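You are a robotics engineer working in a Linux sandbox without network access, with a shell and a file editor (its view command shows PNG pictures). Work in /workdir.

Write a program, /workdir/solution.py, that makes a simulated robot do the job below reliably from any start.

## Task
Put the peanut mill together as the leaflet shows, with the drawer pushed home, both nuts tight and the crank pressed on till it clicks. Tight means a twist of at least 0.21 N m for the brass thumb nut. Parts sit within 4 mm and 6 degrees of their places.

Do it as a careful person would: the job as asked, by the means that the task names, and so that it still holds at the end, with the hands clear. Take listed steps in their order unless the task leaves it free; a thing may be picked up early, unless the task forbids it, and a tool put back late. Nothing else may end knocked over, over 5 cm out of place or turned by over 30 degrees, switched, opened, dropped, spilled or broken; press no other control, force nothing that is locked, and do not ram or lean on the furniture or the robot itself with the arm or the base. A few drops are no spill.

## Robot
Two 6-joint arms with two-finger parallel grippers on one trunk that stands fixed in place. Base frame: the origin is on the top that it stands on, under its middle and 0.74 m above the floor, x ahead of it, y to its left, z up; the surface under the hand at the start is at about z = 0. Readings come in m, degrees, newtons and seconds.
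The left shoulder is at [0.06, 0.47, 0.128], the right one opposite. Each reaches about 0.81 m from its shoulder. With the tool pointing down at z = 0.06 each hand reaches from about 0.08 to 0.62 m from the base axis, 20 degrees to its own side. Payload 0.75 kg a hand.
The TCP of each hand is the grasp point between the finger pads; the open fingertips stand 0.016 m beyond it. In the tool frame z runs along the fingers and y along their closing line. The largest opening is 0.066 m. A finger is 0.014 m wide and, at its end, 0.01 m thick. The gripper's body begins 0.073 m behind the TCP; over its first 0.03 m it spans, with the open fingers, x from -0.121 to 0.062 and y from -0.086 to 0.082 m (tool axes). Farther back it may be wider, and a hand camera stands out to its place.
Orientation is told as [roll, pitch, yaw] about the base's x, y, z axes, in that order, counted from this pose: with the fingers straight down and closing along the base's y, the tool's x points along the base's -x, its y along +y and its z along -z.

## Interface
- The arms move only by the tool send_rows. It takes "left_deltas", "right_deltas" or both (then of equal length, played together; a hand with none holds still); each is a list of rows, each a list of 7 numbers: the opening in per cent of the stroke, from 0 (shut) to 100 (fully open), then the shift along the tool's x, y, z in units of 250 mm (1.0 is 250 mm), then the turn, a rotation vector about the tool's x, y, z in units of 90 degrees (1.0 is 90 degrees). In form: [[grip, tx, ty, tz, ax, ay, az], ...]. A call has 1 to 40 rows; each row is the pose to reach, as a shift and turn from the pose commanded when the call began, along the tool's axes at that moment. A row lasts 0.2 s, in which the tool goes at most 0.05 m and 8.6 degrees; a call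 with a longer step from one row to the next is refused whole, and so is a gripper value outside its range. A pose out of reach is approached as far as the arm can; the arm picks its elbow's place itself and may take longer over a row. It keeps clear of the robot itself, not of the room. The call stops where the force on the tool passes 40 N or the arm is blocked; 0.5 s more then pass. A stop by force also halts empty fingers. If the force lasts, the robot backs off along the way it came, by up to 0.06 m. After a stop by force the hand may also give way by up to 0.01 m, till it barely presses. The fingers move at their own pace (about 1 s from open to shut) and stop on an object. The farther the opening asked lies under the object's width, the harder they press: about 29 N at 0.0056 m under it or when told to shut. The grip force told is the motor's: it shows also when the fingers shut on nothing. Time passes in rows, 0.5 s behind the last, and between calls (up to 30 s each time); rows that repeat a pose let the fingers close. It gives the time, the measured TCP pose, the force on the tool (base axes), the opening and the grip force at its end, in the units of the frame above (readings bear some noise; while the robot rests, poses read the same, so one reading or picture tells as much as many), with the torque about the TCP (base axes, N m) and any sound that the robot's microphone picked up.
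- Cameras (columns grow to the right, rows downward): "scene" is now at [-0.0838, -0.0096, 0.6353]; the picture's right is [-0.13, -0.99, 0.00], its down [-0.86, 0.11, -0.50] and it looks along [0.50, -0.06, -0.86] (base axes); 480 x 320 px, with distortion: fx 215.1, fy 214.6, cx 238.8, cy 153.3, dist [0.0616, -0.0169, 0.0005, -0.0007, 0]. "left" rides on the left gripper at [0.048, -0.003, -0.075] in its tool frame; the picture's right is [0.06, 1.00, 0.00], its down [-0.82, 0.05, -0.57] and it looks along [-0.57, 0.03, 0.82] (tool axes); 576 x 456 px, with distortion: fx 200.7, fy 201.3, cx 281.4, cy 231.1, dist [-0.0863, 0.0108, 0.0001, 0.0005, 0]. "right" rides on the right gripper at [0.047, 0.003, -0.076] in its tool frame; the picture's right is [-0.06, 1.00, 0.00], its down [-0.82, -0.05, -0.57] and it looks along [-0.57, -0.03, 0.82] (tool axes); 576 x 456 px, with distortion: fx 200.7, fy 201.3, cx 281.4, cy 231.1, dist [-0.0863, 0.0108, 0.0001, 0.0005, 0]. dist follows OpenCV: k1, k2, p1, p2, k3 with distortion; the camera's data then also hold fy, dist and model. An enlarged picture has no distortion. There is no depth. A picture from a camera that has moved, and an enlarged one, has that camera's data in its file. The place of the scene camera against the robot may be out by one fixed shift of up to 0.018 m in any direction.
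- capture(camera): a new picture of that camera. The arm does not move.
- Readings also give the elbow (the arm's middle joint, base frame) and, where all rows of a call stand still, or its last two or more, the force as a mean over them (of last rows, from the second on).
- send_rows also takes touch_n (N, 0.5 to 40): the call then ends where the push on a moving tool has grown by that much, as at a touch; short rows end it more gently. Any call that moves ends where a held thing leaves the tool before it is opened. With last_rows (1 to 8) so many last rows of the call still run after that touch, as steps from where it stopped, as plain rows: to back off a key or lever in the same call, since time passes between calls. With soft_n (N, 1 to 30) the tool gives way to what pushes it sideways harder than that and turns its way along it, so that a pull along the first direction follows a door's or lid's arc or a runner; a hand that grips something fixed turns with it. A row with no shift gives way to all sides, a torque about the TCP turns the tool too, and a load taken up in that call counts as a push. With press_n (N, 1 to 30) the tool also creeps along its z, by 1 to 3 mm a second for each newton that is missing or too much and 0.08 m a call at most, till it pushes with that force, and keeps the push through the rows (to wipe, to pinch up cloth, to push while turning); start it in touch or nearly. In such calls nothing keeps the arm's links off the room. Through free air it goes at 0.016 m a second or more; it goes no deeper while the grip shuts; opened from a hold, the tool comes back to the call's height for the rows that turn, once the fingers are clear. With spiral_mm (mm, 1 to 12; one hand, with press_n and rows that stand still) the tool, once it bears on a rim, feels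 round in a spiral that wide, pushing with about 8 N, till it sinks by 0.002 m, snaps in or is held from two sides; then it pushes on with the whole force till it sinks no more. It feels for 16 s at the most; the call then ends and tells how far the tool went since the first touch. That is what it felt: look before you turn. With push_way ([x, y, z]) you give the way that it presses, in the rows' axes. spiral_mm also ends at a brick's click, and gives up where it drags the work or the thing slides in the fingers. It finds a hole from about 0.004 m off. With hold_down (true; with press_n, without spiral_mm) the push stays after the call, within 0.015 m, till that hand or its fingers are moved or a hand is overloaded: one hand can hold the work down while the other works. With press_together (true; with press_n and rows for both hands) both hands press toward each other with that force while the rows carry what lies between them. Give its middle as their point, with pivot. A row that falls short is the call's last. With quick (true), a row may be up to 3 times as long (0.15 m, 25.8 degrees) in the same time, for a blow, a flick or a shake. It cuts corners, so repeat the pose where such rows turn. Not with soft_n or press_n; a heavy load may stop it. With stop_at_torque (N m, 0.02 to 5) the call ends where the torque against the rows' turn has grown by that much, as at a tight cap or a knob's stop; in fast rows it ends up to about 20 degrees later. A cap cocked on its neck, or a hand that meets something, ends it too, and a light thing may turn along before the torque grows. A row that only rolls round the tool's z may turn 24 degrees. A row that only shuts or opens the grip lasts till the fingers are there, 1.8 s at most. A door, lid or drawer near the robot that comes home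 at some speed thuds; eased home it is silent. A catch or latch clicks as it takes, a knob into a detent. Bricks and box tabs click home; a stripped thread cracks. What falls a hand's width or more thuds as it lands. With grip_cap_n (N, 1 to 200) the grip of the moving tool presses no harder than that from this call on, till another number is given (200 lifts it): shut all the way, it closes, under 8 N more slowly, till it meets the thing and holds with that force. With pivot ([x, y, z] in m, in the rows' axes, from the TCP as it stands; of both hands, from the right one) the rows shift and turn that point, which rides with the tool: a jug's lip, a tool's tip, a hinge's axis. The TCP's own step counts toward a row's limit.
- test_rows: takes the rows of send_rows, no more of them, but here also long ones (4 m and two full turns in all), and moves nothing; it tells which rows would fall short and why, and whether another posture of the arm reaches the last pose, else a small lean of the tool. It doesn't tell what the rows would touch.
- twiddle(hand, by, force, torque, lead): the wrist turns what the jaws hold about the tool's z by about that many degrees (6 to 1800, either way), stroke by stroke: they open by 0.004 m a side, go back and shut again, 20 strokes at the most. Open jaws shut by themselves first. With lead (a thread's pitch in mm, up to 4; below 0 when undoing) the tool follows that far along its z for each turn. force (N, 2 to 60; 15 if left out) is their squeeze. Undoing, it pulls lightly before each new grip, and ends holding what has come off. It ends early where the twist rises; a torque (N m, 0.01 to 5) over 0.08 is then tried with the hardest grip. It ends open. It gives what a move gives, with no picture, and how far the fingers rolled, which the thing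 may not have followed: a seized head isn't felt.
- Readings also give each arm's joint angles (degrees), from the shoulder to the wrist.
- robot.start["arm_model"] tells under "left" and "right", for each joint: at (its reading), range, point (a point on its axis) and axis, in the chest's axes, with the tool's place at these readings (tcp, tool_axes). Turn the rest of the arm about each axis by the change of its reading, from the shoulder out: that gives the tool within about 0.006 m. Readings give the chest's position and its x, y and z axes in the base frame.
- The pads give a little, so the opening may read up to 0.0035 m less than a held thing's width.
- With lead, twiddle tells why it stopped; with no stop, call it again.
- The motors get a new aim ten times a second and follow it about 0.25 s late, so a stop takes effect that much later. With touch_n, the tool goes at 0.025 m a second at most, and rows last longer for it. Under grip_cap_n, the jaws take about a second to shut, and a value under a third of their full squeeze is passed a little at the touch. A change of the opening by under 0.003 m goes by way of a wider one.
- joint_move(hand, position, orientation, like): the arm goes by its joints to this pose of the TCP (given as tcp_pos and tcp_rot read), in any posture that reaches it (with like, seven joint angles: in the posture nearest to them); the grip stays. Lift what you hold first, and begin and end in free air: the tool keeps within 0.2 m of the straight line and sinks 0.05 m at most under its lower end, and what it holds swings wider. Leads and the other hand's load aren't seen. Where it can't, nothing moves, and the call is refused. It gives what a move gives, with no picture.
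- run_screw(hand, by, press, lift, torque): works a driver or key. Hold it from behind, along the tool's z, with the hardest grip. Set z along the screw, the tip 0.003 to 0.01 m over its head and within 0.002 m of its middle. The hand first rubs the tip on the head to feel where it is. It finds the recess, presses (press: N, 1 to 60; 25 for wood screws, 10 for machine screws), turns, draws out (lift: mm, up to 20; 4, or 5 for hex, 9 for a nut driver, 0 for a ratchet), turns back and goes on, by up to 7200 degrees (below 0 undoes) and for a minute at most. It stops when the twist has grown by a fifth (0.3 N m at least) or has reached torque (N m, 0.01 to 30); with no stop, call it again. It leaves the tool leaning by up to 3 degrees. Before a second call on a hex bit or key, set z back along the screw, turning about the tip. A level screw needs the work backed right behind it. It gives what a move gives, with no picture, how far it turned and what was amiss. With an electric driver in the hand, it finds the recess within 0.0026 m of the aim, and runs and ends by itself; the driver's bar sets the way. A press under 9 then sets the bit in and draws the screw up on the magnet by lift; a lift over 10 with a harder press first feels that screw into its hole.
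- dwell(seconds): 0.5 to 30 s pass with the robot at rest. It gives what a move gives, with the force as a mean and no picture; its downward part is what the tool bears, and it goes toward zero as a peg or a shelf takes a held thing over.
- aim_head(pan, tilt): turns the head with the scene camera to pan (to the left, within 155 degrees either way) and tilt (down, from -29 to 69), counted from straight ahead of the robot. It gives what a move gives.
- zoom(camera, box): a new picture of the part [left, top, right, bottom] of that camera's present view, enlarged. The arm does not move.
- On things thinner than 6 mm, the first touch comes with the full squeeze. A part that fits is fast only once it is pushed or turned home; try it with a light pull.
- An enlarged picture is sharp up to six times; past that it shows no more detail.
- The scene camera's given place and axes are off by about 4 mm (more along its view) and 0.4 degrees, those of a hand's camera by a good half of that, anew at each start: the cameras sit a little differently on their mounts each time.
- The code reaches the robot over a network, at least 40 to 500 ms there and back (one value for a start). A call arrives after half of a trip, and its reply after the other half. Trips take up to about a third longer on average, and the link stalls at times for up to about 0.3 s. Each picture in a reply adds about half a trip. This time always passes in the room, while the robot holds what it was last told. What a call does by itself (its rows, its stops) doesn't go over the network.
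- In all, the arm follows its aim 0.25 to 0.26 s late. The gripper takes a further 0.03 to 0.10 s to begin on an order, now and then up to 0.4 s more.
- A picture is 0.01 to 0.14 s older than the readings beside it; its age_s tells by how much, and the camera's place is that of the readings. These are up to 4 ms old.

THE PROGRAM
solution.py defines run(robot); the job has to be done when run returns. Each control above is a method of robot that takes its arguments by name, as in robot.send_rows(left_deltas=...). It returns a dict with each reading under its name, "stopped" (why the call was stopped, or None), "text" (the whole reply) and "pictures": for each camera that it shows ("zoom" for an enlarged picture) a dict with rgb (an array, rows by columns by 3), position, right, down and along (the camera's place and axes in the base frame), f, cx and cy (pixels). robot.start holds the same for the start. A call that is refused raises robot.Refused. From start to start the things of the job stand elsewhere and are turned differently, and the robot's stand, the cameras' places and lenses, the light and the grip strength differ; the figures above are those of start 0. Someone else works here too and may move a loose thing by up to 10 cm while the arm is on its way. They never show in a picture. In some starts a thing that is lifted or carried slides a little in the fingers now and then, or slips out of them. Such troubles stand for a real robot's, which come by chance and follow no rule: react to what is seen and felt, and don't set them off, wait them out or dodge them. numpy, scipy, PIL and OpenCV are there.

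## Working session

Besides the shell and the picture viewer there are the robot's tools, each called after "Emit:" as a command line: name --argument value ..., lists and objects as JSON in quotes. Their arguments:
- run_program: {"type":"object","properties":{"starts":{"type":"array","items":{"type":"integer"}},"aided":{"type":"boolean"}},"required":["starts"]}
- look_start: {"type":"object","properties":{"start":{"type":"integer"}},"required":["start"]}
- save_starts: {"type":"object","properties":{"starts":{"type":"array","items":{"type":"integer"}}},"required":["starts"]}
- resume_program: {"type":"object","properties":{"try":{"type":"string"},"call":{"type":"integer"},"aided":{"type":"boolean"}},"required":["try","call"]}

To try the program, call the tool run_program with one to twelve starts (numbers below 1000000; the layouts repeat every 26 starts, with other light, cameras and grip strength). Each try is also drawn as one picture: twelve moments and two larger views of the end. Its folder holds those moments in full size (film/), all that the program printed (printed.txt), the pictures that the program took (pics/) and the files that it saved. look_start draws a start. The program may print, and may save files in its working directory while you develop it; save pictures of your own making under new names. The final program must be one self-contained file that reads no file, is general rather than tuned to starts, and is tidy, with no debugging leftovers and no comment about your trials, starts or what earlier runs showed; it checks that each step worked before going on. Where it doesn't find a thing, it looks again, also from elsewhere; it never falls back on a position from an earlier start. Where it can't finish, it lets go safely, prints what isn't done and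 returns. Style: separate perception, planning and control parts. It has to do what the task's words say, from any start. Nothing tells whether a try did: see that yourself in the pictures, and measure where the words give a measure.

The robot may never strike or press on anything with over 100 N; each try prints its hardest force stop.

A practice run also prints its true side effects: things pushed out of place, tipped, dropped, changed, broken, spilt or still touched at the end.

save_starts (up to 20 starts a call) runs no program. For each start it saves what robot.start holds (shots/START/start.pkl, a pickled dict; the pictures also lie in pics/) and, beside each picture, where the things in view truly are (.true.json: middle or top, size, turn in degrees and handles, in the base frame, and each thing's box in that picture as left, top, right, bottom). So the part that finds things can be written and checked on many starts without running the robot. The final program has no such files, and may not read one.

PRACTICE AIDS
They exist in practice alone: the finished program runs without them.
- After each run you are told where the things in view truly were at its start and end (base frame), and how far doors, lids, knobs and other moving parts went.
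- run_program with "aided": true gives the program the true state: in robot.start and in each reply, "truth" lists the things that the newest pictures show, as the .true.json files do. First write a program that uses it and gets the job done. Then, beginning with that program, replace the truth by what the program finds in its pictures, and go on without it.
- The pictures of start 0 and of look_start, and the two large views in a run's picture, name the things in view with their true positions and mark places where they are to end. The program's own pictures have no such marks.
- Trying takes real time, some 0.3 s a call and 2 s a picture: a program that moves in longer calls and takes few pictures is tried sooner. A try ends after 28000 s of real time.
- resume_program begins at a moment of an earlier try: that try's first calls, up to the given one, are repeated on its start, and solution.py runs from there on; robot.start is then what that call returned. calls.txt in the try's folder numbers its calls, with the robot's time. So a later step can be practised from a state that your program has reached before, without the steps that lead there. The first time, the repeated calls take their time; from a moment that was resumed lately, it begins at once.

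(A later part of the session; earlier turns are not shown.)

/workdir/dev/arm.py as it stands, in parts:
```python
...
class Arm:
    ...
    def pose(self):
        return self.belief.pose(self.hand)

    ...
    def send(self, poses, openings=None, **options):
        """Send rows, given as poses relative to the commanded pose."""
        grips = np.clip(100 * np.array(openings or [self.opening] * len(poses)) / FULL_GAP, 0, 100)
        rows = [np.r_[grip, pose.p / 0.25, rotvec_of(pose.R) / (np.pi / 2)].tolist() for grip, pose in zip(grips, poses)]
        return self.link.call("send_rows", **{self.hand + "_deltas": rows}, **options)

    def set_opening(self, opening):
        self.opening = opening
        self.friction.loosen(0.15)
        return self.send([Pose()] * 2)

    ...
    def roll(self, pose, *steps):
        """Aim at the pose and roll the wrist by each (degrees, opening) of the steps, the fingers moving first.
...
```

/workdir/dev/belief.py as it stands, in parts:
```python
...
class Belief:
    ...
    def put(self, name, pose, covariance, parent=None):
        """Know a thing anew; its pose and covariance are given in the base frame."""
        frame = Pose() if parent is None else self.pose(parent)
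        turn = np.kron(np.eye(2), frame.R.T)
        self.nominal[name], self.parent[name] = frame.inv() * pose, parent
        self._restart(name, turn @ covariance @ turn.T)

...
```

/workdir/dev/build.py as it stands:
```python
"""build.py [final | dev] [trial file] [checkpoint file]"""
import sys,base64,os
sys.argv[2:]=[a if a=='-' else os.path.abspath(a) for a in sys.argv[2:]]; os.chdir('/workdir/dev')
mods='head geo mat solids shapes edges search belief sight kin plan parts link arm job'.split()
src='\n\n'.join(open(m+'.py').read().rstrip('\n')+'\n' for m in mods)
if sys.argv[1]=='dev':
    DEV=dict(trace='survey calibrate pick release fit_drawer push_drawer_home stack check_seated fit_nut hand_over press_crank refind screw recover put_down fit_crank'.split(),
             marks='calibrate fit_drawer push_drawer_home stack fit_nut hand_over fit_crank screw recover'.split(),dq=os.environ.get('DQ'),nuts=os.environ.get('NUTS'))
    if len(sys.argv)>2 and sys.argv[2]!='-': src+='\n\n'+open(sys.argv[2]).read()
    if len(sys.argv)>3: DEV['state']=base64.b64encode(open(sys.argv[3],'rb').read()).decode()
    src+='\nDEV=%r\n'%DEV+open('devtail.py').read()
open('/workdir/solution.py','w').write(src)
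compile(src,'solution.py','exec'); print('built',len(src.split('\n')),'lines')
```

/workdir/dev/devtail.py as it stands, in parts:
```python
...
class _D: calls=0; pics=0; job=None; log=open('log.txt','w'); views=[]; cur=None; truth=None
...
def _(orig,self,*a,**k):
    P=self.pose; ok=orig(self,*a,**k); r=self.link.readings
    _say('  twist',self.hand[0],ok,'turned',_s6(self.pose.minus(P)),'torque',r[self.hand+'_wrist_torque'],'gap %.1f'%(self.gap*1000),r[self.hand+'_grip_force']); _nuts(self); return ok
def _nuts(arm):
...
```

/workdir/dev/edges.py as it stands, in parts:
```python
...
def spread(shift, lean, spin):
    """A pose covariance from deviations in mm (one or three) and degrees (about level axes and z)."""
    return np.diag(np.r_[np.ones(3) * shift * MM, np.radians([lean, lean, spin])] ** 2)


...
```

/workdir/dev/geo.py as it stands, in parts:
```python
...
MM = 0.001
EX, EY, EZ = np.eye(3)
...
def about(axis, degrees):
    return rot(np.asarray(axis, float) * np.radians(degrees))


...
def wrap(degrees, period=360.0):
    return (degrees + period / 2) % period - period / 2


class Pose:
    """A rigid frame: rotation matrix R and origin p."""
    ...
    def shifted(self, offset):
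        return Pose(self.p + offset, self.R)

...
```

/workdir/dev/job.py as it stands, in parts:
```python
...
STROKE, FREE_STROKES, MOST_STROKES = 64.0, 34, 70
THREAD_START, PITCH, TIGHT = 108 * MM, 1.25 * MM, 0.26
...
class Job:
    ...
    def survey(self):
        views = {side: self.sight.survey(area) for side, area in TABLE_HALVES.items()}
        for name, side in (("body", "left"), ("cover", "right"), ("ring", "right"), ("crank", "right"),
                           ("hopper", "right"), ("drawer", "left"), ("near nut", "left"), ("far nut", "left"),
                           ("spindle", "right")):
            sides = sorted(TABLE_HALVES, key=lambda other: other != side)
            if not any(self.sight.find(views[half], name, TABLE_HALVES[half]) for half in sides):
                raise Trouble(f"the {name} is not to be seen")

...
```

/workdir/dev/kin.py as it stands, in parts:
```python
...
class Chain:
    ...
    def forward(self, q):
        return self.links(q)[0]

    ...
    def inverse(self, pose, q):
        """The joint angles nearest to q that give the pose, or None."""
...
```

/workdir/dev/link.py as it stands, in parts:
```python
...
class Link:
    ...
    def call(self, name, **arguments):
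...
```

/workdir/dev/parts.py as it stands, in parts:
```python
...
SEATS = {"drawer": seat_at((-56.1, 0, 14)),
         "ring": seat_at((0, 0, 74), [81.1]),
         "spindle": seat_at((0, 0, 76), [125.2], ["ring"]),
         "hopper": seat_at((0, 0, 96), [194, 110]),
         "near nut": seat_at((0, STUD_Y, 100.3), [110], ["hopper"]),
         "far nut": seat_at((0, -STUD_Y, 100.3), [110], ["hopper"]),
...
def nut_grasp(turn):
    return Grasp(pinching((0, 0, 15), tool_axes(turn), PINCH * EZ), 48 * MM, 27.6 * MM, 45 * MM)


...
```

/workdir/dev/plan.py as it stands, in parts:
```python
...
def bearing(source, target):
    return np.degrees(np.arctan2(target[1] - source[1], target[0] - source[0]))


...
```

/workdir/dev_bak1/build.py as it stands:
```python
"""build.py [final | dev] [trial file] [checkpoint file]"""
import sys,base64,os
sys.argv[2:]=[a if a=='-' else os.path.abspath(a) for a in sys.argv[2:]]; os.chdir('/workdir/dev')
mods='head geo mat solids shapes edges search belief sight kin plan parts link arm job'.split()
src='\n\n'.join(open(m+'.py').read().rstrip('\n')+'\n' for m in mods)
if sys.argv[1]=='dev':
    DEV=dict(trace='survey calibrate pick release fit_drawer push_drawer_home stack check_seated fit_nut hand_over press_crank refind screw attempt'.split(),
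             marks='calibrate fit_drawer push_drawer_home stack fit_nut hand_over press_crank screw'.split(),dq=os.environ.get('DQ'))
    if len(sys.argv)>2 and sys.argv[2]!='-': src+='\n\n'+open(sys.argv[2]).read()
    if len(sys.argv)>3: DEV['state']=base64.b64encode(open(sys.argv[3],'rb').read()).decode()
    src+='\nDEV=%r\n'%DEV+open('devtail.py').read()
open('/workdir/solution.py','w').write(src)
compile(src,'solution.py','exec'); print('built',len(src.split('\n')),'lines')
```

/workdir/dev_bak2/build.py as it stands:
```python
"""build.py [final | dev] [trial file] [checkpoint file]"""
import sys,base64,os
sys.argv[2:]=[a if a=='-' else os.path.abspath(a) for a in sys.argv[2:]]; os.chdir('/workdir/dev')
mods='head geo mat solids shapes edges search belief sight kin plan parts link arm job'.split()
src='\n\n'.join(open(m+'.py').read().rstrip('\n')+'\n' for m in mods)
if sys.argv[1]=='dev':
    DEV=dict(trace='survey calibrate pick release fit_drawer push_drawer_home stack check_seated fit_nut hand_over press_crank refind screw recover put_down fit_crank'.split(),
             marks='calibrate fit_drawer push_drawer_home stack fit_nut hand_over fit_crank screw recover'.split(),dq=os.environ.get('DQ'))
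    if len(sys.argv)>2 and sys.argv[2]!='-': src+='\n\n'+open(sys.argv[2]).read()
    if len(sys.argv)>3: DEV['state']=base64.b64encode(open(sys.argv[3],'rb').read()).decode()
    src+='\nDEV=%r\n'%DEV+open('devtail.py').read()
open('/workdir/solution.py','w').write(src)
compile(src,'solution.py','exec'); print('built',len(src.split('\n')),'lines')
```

View /tmp/m.png

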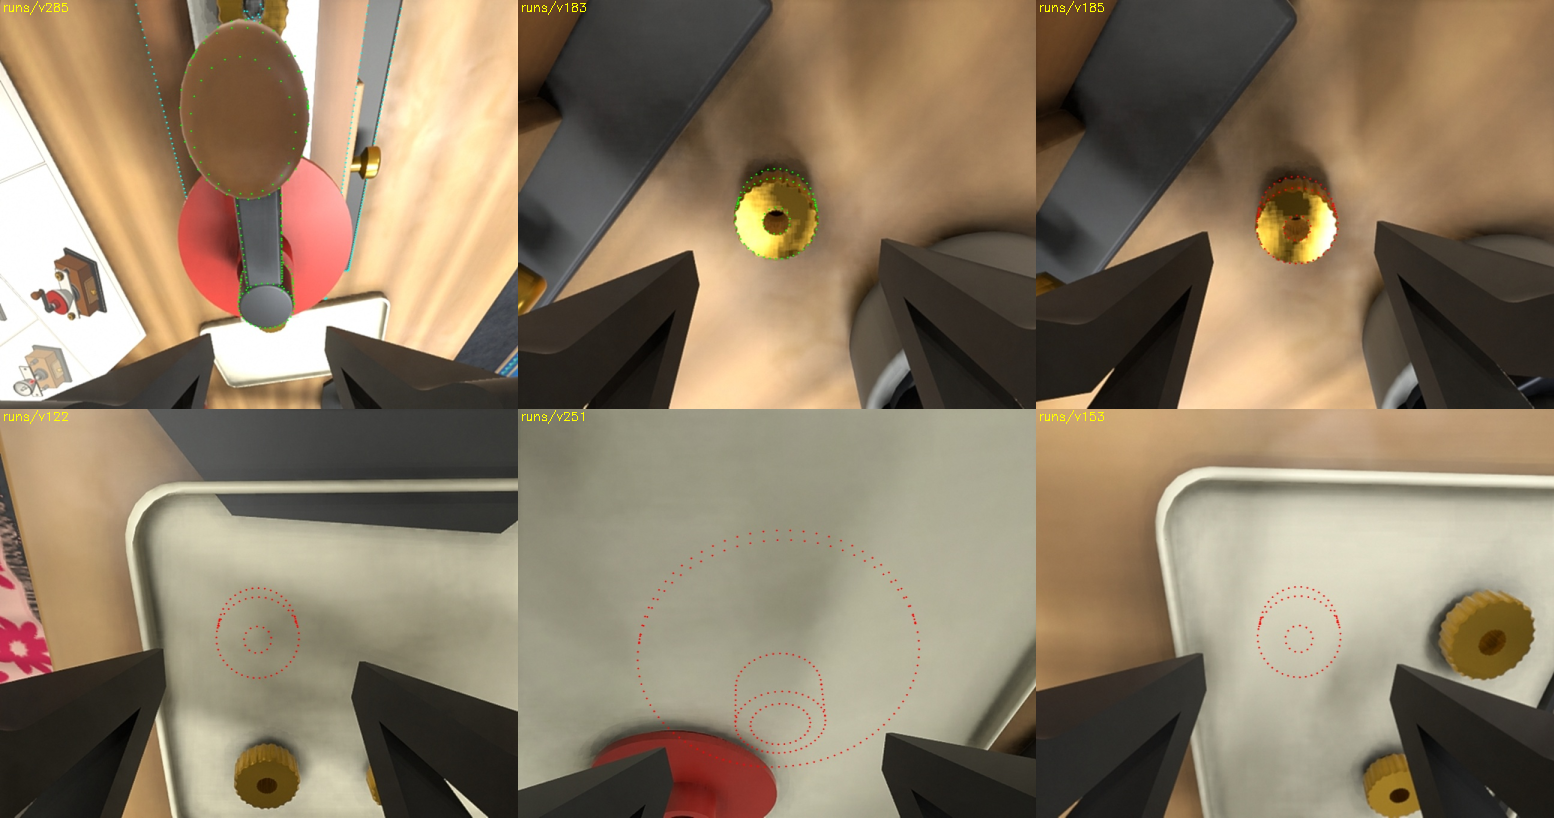

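```bash
cd /workdir; ./lg 026_start3 236 243 150 | grep -av "body OK" | grep -av truth | head -20;  ./lg 026_start3 262 269 150 | grep -av "body OK" | grep -av "truth.*\(body\|drawer\|ring\|spindle\|nut\|tray\|leaflet\)"| head -30; grep -ac "left the tool" runs/026_start*/log.txt
```

```text
[236 798s] see right cover OK 0.91/230 moved [-0.1 -0.2 -0] [0 0 0] in mill [-65.8 -236.8 4.2] [-0.1 0.2 5.4]
[237 800s] move r 27.5 to [147 -201 34] err [0.7 1.6 1] [0.1 0.1 -0.4] F [0 1 2] gap 56.4
[238 802s] move r 2.0 to [147 -201 34] err [0.6 1 -0.5] [0.3 0.1 -0.3] F [0 3 -1] gap 56.4
[239 803s] grip r 0 gap 29.1 force 27.9
[240 805s] move r 30.0 to [147 -201 63] err [-0.8 1 -1.2] [0.1 -0.1 0] F [0 0 -5] gap 29.1 [-66.6 -235.8 33.1] [0 0 5.4]
[241 812s] send_rows {} stopped in row 9 (right hand): the held thing left the tool; the commanded pose is now the measured one 
[241 812s] move r 312.4 to [235 25 260] err [-92.1 -223.8 -92.1] [0.5 1 -69.7] F [-2 1 1] gap 0.1 [-70.3 -234 138.3] [0.7 0.6 6.2]
[241 812s] !!! trouble in stack : the right arm was stopped: stopped in row 9 (right hand): the held thing left the tool; the commanded pose is now th
[241 812s] === checkpoint 241 recover ['cover'] offsets [0.8 0.2 0.3 -1.6 -1.5 0.6] [0.1 0.2 -0.4 -1.3 1 -0.2]
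[243 813s] grip r 10 gap 10.1 force 0.1
[262 858s] move r 18.0 to [200 -250 58] err [1.2 -0.5 0.7] [-0.4 0.2 -0.2] F [0 1 2] gap 55.6
[263 858s] see right cover OK 0.92/228 moved [0.1 0.1 0.1] [0 0 -0] in mill [5.1 -278.9 4.2] [-0.1 0.2 5.4]
[264 861s] move r 27.0 to [214 -250 35] err [-0.5 0.6 0.3] [0 0 -0.3] F [0 2 2] gap 55.6
[265 862s] grip r 0 gap 29.0 force 28.0
[266 864s] move r 30.0 to [214 -250 65] err [1.8 -1.7 0.9] [-0.1 0.1 -0.4] F [2 0 -4] gap 16.8 [7.1 -280.4 35.1] [-0.1 0.3 5]
[267 868s] send_rows {} stopped in row 1 (right hand): the held thing left the tool; the commanded pose is now the measured one 
[267 868s] move r 338.9 to [235 25 261] err [-19 -276.4 -193.1] [0.1 0.2 -71.2] F [0 -1 1] gap 0.0 [7.7 -280.3 37.2] [0 0.2 4.8]
[267 868s] !!! trouble in stack : the right arm was stopped: stopped in row 1 (right hand): the held thing left the tool; the commanded pose is now th
[267 868s] === checkpoint 267 recover ['cover'] offsets [0.8 0.2 0.3 -1.6 -1.5 0.6] [0.1 0.2 -0.4 -1.3 0.9 -0.2]
[268 868s] truth {'name': 'mill hopper', 'centre': [0.236, 0.03, 0.124], 'yaw': -95.0, 'tilt': 0, 'foot_top_z': [0.096, 0.151]}
[268 868s] truth {'name': 'hopper cover', 'centre': [0.218, -0.249, 0.017], 'yaw': -101.0, 'tilt': 0, 'foot_top_z': [0.004, 0.03]}
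[268 868s] truth {'name': 'mill crank', 'centre': [0.06, -0.287, 0.031], 'yaw': -90.0, 'tilt': 0, 'foot_top_z': [0.004, 0.058]}
[269 869s] grip r 10 gap 10.2 force 0.0
runs/026_start0/log.txt:0
runs/026_start10/log.txt:0
runs/026_start11/log.txt:0
runs/026_start12/log.txt:0
runs/026_start2/log.txt:0
runs/026_start3/log.txt:7
runs/026_start4/log.txt:0
runs/026_start5/log.txt:0
runs/026_start6/log.txt:0
runs/026_start7/log.txt:0
runs/026_start8/log.txt:0
runs/026_start9/log.txt:0
```

```bash
cd /workdir; for s in 0 2 3 4 5 6 7 8 9 10 11 12; do echo "== $s"; ./lg 026_start$s 0 999 170 | grep -a " see " | grep -av "body\|FAIL" | awk '{ for(i=1;i<=NF;i++) if($i=="moved"){ s=$(i+1)" "$(i+2)" "$(i+3)" "$(i+4)" "$(i+5)" "$(i+6); gsub(/[\[\]]/,"",s); split(s,v," "); if (v[1]^2+v[2]^2+v[3]^2>36 || v[4]^2+v[5]^2>16) print } }' | grep -av "see scene" | cut -c1-150 | head -8; done
```

```text
== 0
== 2
== 3
== 4
== 5
== 6
[73 218s] see right spindle OK 0.49/103 0.84/107 moved [-0.2 2.2 -6.8] [0.1 0.3 -0] in mill [-0.5 3.9 131.7] [-0.7 0 -69.9]
[189 606s] see right far nut OK 0.16/59 0.76/60 moved [-6.4 -2.2 -2.4] [-0.4 -2.1 0] in mill [-3.5 -86.2 122.6] [2 -1.9 -117.8]
== 7
[47 157s] see right ring OK 0.89/205 moved [-7.4 4.8 0.4] [0.3 0.5 0.6] in mill [-157.8 -236 3.7] [0 0 10]
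== 8
[29 98s] see left drawer OK 0.24/281 0.67/282 moved [-7.2 0.5 7.1] [1.1 15.6 0] in mill [-170.3 -0.7 43.8] [-0.7 15.5 0.3]
[40 128s] see left drawer OK 0.30/282 0.65/269 moved [-4.8 0.5 3.9] [1.4 9.2 0.1] in mill [-168.6 -0.4 39.1] [0.5 9.1 -0.2]
[53 161s] see left drawer OK 0.18/284 0.60/232 moved [-5.5 0.5 5.1] [1.3 11.2 0.1] in mill [-168 -0.2 40.8] [0.5 11.1 0.1]
== 9
== 10
[20 85s] see left drawer OK 0.35/274 0.81/286 moved [1 -2 -7.7] [-0.9 -4.3 0.2] in mill [-168.8 -2 29.6] [-0.1 4.6 0]
[56 163s] see left drawer OK 0.25/290 0.73/285 moved [10.4 -2.5 3.1] [-4.7 -19.4 0.6] in mill [-177.9 -1.4 41.6] [-0.4 20.4 0.5]
== 11
[42 134s] see left drawer OK 0.22/295 0.75/277 moved [-9.6 -4.5 17.6] [-14 9.4 -2.2] in mill [-178.3 18.9 34.4] [-15 7.9 -15.9]
[57 172s] see left drawer OK 0.38/281 0.76/291 moved [6.2 2.1 -10.1] [5.6 -9.4 0.1] in mill [-161.1 23.5 7.5] [6.1 -9 -13.5]
== 12
```

```bash
cd /workdir; for s in 7 0 6; do echo "== $s"; ./lg 026_start$s 0 999 170 | grep -a " twist " | cut -c1-130 | head -14; done; ls runs/026_start7 | grep -v "^v\|^ck"; cat runs/026_start7/printed.txt | tail -5
```

```text
== 7
[142 493s] twist l False turned [-0.4 1.1 -0.3] [0.2 0 -62.9] torque [-0.11, -0.13, 0.1] gap 26.6 22.2
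[144 499s] twist l False turned [-0.8 -0.3 -0.2] [-0.2 0.3 -62.7] torque [-0.01, -0.04, 0.24] gap 26.6 22.4
[146 506s] twist l False turned [-0.7 0.5 -0.1] [0 0.1 -63.1] torque [0.03, 0.03, 0.15] gap 26.8 21.7
[148 514s] twist l False turned [-0.6 -0.1 -0.1] [-0.3 0.3 -63] torque [0.03, 0.02, 0.11] gap 26.8 22.0
[150 521s] twist l False turned [-1.4 0.4 -0.1] [-0.1 0 -63.1] torque [-0.04, -0.03, 0.17] gap 27.2 21.9
[152 526s] twist l True turned [0.4 0.4 -0] [-0.1 0.1 -14.9] torque [-0.04, -0.12, -0.07] gap 26.7 22.1
[154 532s] twist l False turned [-1.9 -1.6 -0] [-0.2 0.3 -63.2] torque [-0.05, -0.06, 0.15] gap 26.9 21.8
[156 537s] twist l True turned [-0.3 0.7 -0.3] [0.2 0.2 -15.1] torque [0.05, 0.1, -0.1] gap 26.4 21.8
[158 542s] twist l True turned [0 -0.2 -0.1] [-0.1 0.1 -16.1] torque [0.01, -0.05, -0.15] gap 26.8 21.6
[210 786s] twist r False turned [0.4 -0.1 -0.2] [0.1 0.1 -63.1] torque [0.08, -0.01, 0.09] gap 26.4 21.8
[212 791s] twist r False turned [0.2 0.2 -0.7] [0.3 0.1 -62.8] torque [0.11, -0.03, 0.18] gap 26.6 22.1
[214 797s] twist r True turned [-0.8 -0.3 -0.2] [-0.1 0.2 -22.7] torque [-0.04, 0.01, -0.12] gap 26.4 21.9
[216 803s] twist r False turned [2.2 -0.9 0.2] [-0.2 0.5 -63.1] torque [-0.02, 0.08, 0.22] gap 27.3 22.1
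[218 810s] twist r False turned [0.7 0.7 0] [-0.1 0.1 -62.8] torque [0.01, 0.03, 0.23] gap 27.2 21.4
== 0
[141 508s] twist l False turned [-0.3 0.2 -0.3] [0 0 -62.7] torque [-0.03, -0.02, 0.07] gap 26.8 29.4
[143 515s] twist l True turned [-1.5 0.4 -0.2] [0.2 0.1 -60.5] torque [-0.08, -0.06, -0.28] gap 26.6 29.1
[145 519s] twist l True turned [2.5 1.1 0.2] [0.1 -0.2 -4.3] torque [-0.05, -0.1, -0.37] gap 26.4 29.1
[197 768s] twist r False turned [0 0.2 -0.1] [0 0 -62.6] torque [-0.06, -0.04, 0.14] gap 26.4 28.8
[199 774s] twist r True turned [0.1 1.8 0.2] [0.5 -0.1 -29.6] torque [-0.07, 0.03, -0.29] gap 26.4 28.8
[201 778s] twist r True turned [0.1 -0.2 -0.3] [0.1 -0.1 -5.2] torque [0.04, 0.0, -0.37] gap 26.6 28.6
== 6
[138 457s] twist l False turned [0.8 -0.2 -0.3] [-0.1 -0.1 -63.1] torque [-0.05, 0.1, 0.11] gap 26.5 20.9
[140 463s] twist l True turned [0.1 -0.2 -0.2] [0.1 -0.4 -58.2] torque [-0.06, -0.01, -0.24] gap 26.6 20.6
[142 468s] twist l True turned [1.1 1.7 -0.1] [0.5 -0.2 -33.5] torque [-0.06, 0.01, -0.09] gap 27.0 20.8
[206 733s] twist r False turned [-0.7 -0.9 0.1] [-0.1 0.2 -63.2] torque [-0.2, -0.09, 0.12] gap 26.4 20.0
[208 738s] twist r False turned [1.3 0.4 -0.3] [0.3 -0.1 -62.9] torque [0.03, -0.01, 0.2] gap 26.7 21.3
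[210 743s] twist r True turned [-1.4 -0.2 -0.5] [0 0.2 -18.6] torque [-0.06, 0.01, -0.25] gap 26.7 20.8
[212 747s] twist r True turned [1.5 -0.9 -0.2] [-0.2 0 -20.7] torque [-0.06, -0.1, -0.25] gap 26.9 21.4
calls.txt
film
film.png
log.txt
pics
printed.txt
solution.py
                ~~~~^^^^^^^^^^^^^
  File "solution.py", line 1710, in refind
    raise Trouble(f"the {name} is not to be seen")
<run_path>.Trouble: the far nut is not to be seen
```

```bash
cd /workdir; grep -a "checkpoint" runs/026_start7/log.txt | cut -c1-70; grep -a "checkpoint" runs/026_start0/log.txt | cut -c1-70 | grep screw; for s in 0 2 6 7; do grep -a "grip . 0 gap" runs/026_start$s/log.txt | awk '{printf "%s/%s ", $7,$9}'; echo; done
cat > /tmp/tr.py <<'E'
def trial(robot):
    job=Job(robot); hand,name,side='left','near nut',1
    self=job
    arm, seat = self.arms[hand], SEATS[name].place
    loose, light = self.grasp.width + 7 * MM, self.grasp.width - 3 * MM
    def tool(strokes):
        height = max(seat.p[2], THREAD_START - PITCH * strokes * STROKE / 360)
        return self.belief.pose("body") * Pose(np.r_[seat.p[:2], height]) * nut_grasp(-90 * side).tool
    def back(azimuth=STROKE / 2):
        return -wrap(bearing(tool(0).R[:, 0], (0, 0)) + azimuth - bearing(arm.pose.R[:, 0], (0, 0))), loose
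    arm.roll(tool(0).shifted(-1.5 * MM * EZ), (STROKE, 0.0))
    self.belief.put(name, self.belief.pose("body") * seat, spread((0.5, 0.5, 4), 1, 2), "body")
    for strokes in range(1, FREE_STROKES, 3):
        arm.roll(tool(strokes + 1), back(), *[(STROKE, light), (-STROKE, loose)] * 3)
    for s in range(4):
        arm.set_opening(0.0); a0=bearing(arm.pose.R[:,0],(0,0)); out=[]
        for k in range(16 if s else 4):
            d=4 if s else 16
            r=arm.send([Pose(R=about(EZ,d/2)),Pose(R=about(EZ,d))])
            arm.aim=arm.chain.inverse(arm.chain.forward(arm.aim)*Pose(R=about(EZ,d)),arm.angles)
            arm.link.call('capture',camera=hand)
            y=[t['yaw'] for t in _D.truth if 'thumb' in t['name'] and np.linalg.norm(t['centre']-arm.pose.p)<.04]
            out.append('%.0f:%s:%.2f:%.1f'%(wrap(a0-bearing(arm.pose.R[:,0],(0,0))),y and int(y[0]),r[hand+'_wrist_torque'][2],arm.gap*1000))
        print(' '.join(out))
        arm.roll(tool(FREE_STROKES), back())
E
```

```text
[2 0s] === checkpoint 2 fit_drawer ['drawer'] offsets [0. 0. 0. 0. 0. 
[4 36s] === checkpoint 4 calibrate ['left'] offsets [0. 0. 0. 0. 0. 0.
[29 102s] === checkpoint 29 push_drawer_home [] offsets [ 0.7  0.3  0.
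[39 127s] === checkpoint 39 stack ['ring'] offsets [ 0.7  0.3  0.1 -4.
[41 138s] === checkpoint 41 calibrate ['right'] offsets [ 0.7  0.3  0.
[62 194s] === checkpoint 62 stack ['spindle'] offsets [ 1.3  0.6 -0.3 
[87 267s] === checkpoint 87 stack ['hopper'] offsets [ 1.3  0.7 -0.4 -
[112 331s] === checkpoint 112 fit_nut ['near nut'] offsets [ 1.3  0.7 
[129 377s] === checkpoint 129 screw ['left', 'near nut'] offsets [ 1.5
[162 547s] === checkpoint 162 fit_nut ['far nut'] offsets [ 1.4  0.7 -
[162 547s] === checkpoint 162 hand_over ['far nut', 'left', 'right'] o
[197 670s] === checkpoint 197 screw ['right', 'far nut'] offsets [ 1.4
[281 1022s] === checkpoint 281 recover ['far nut'] offsets [ 1.4  0.8 
[288 1033s] === checkpoint 288 end offsets [ 1.4  0.8 -0.5 -4.6  0.2 -
[128 388s] === checkpoint 128 screw ['left', 'near nut'] offsets [-0.3
[184 647s] === checkpoint 184 screw ['right', 'far nut'] offsets [-0.2
3.2/29.0 55.5/28.0 17.4/28.9 6.0/29.6 27.0/28.5 26.9/28.9 26.8/29.0 29.2/28.8 25.3/29.1 
3.3/21.0 55.9/21.3 17.7/20.4 6.1/21.0 27.2/21.1 27.0/20.7 
3.3/21.0 55.7/21.3 17.5/20.9 6.0/21.1 27.3/21.3 27.0/21.2 26.7/21.2 29.4/20.8 25.5/21.4 
3.4/22.6 55.7/22.0 17.5/21.9 5.7/22.5 26.9/22.3 27.0/22.0 26.5/21.9 
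```

```bash
cd /workdir; python3 dev/build.py dev /tmp/tr.py runs/026_start7/ck129.bin
```

```text
built 1894 lines
```

Emit:
resume_program --try "026_start7" --call 129 --aided true

```text
start 7: the program ran to its end; ended at 595 s after 124 calls; force stops 0; side effects: none; picture: runs/028_start7/film.png
truly, at the start (base frame, m): peanut mill body middle [0.238, 0.037, 0.063], turned -100.0 degrees; mill drawer middle [0.261, 0.286, 0.027], turned -95.0 degrees; grinding ring middle [0.052, -0.17, 0.015], turned -90.0 degrees; grinding spindle middle [0.15, -0.32, 0.063], turned -90.0 degrees; mill hopper middle [0.25, -0.23, 0.032], turned -90.0 degrees; hopper cover middle [0.15, -0.2, 0.017], turned -90.0 degrees; brass thumb nut middle [0.148, 0.329, 0.013], turned -95.0 degrees; brass thumb nut middle [0.142, 0.265, 0.013], turned -95.0 degrees; mill crank middle [0.06, -0.287, 0.031], turned -90.0 degrees; peanut mill leaflet middle [0.514, -0.015, 0.133], turned -94.0 degrees; large pastry sheet middle [0.444, -0.42, 0.016]; mill parts tray middle [0.15, -0.24, 0.017], turned -90.0 degrees; blue pastry board middle [0.48, -0.42, 0.008], turned -90.0 degrees; drawer tray middle [0.229, 0.289, 0.007], turned -95.0 degrees
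truly, at the end (base frame, m): peanut mill body middle [0.238, 0.037, 0.063], turned -100.0 degrees; mill drawer middle [0.225, 0.038, 0.037], turned -100.0 degrees; grinding ring middle [0.249, 0.035, 0.085], turned -21.0 degrees; grinding spindle middle [0.248, 0.034, 0.135], turned -171.0 degrees; mill hopper middle [0.248, 0.035, 0.124], turned -100.0 degrees; hopper cover middle [0.15, -0.2, 0.017], turned -90.0 degrees; brass thumb nut middle [0.148, 0.329, 0.013], turned -95.0 degrees; brass thumb nut middle [0.262, 0.116, 0.11], turned 175.0 degrees; mill crank middle [0.06, -0.287, 0.031], turned -90.0 degrees; drawer tray middle [0.229, 0.289, 0.007], turned -95.0 degrees; large pastry sheet middle [0.444, -0.42, 0.016]; peanut mill leaflet middle [0.514, -0.015, 0.133], turned -94.0 degrees; blue pastry board middle [0.48, -0.42, 0.008], turned -90.0 degrees; mill parts tray middle [0.15, -0.24, 0.017], turned -90.0 degrees; finished pastry roll middle [0.464, 0.44, 0.014], turned -87.0 degrees; small brown tray middle [0.495, 0.44, 0.011], turned -90.0 degrees
15:-69:0.09:26.6 31:-85:0.09:26.6 47:-101:0.12:26.6 63:-117:0.12:26.6
3:-120:0.08:26.5 7:-124:0.08:26.5 11:-127:0.08:26.5 15:-132:0.09:26.5 19:-135:0.07:26.5 24:-140:0.08:26.5 27:-143:0.11:26.5 31:-147:0.09:26.5 35:-151:0.09:26.5 39:-155:0.08:26.5 43:-159:0.13:26.5 47:-163:0.15:26.5 51:-167:0.17:26.5 55:-170:0.17:26.5 59:-173:0.24:26.5 63:-176:0.31:26.5
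3:-176:0.32:26.7 7:-179:0.33:26.7 11:179:0.36:26.7 15:179:0.27:26.9 19:179:0.26:27.1 23:179:0.23:27.2 27:179:0.16:27.1 31:179:0.10:26.8 35:179:0.13:26.9 39:178:0.30:26.9 43:178:0.33:27.0 47:178:0.32:26.9 51:177:0.24:27.1 55:177:0.20:27.2 59:177:0.16:27.0 64:177:0.12:26.8
3:177:0.11:26.9 7:177:0.17:26.4 11:177:0.31:26.4 15:177:0.36:26.5 19:177:0.24:27.3 23:176:0.24:27.0 27:176:0.19:27.0 31:176:0.12:27.3 35:176:0.09:26.9 39:176:0.22:26.7 43:176:0.36:26.7 47:176:0.30:27.1 51:176:0.30:27.0 55:175:0.23:27.2 59:175:0.19:27.1 63:175:0.15:27.2
```

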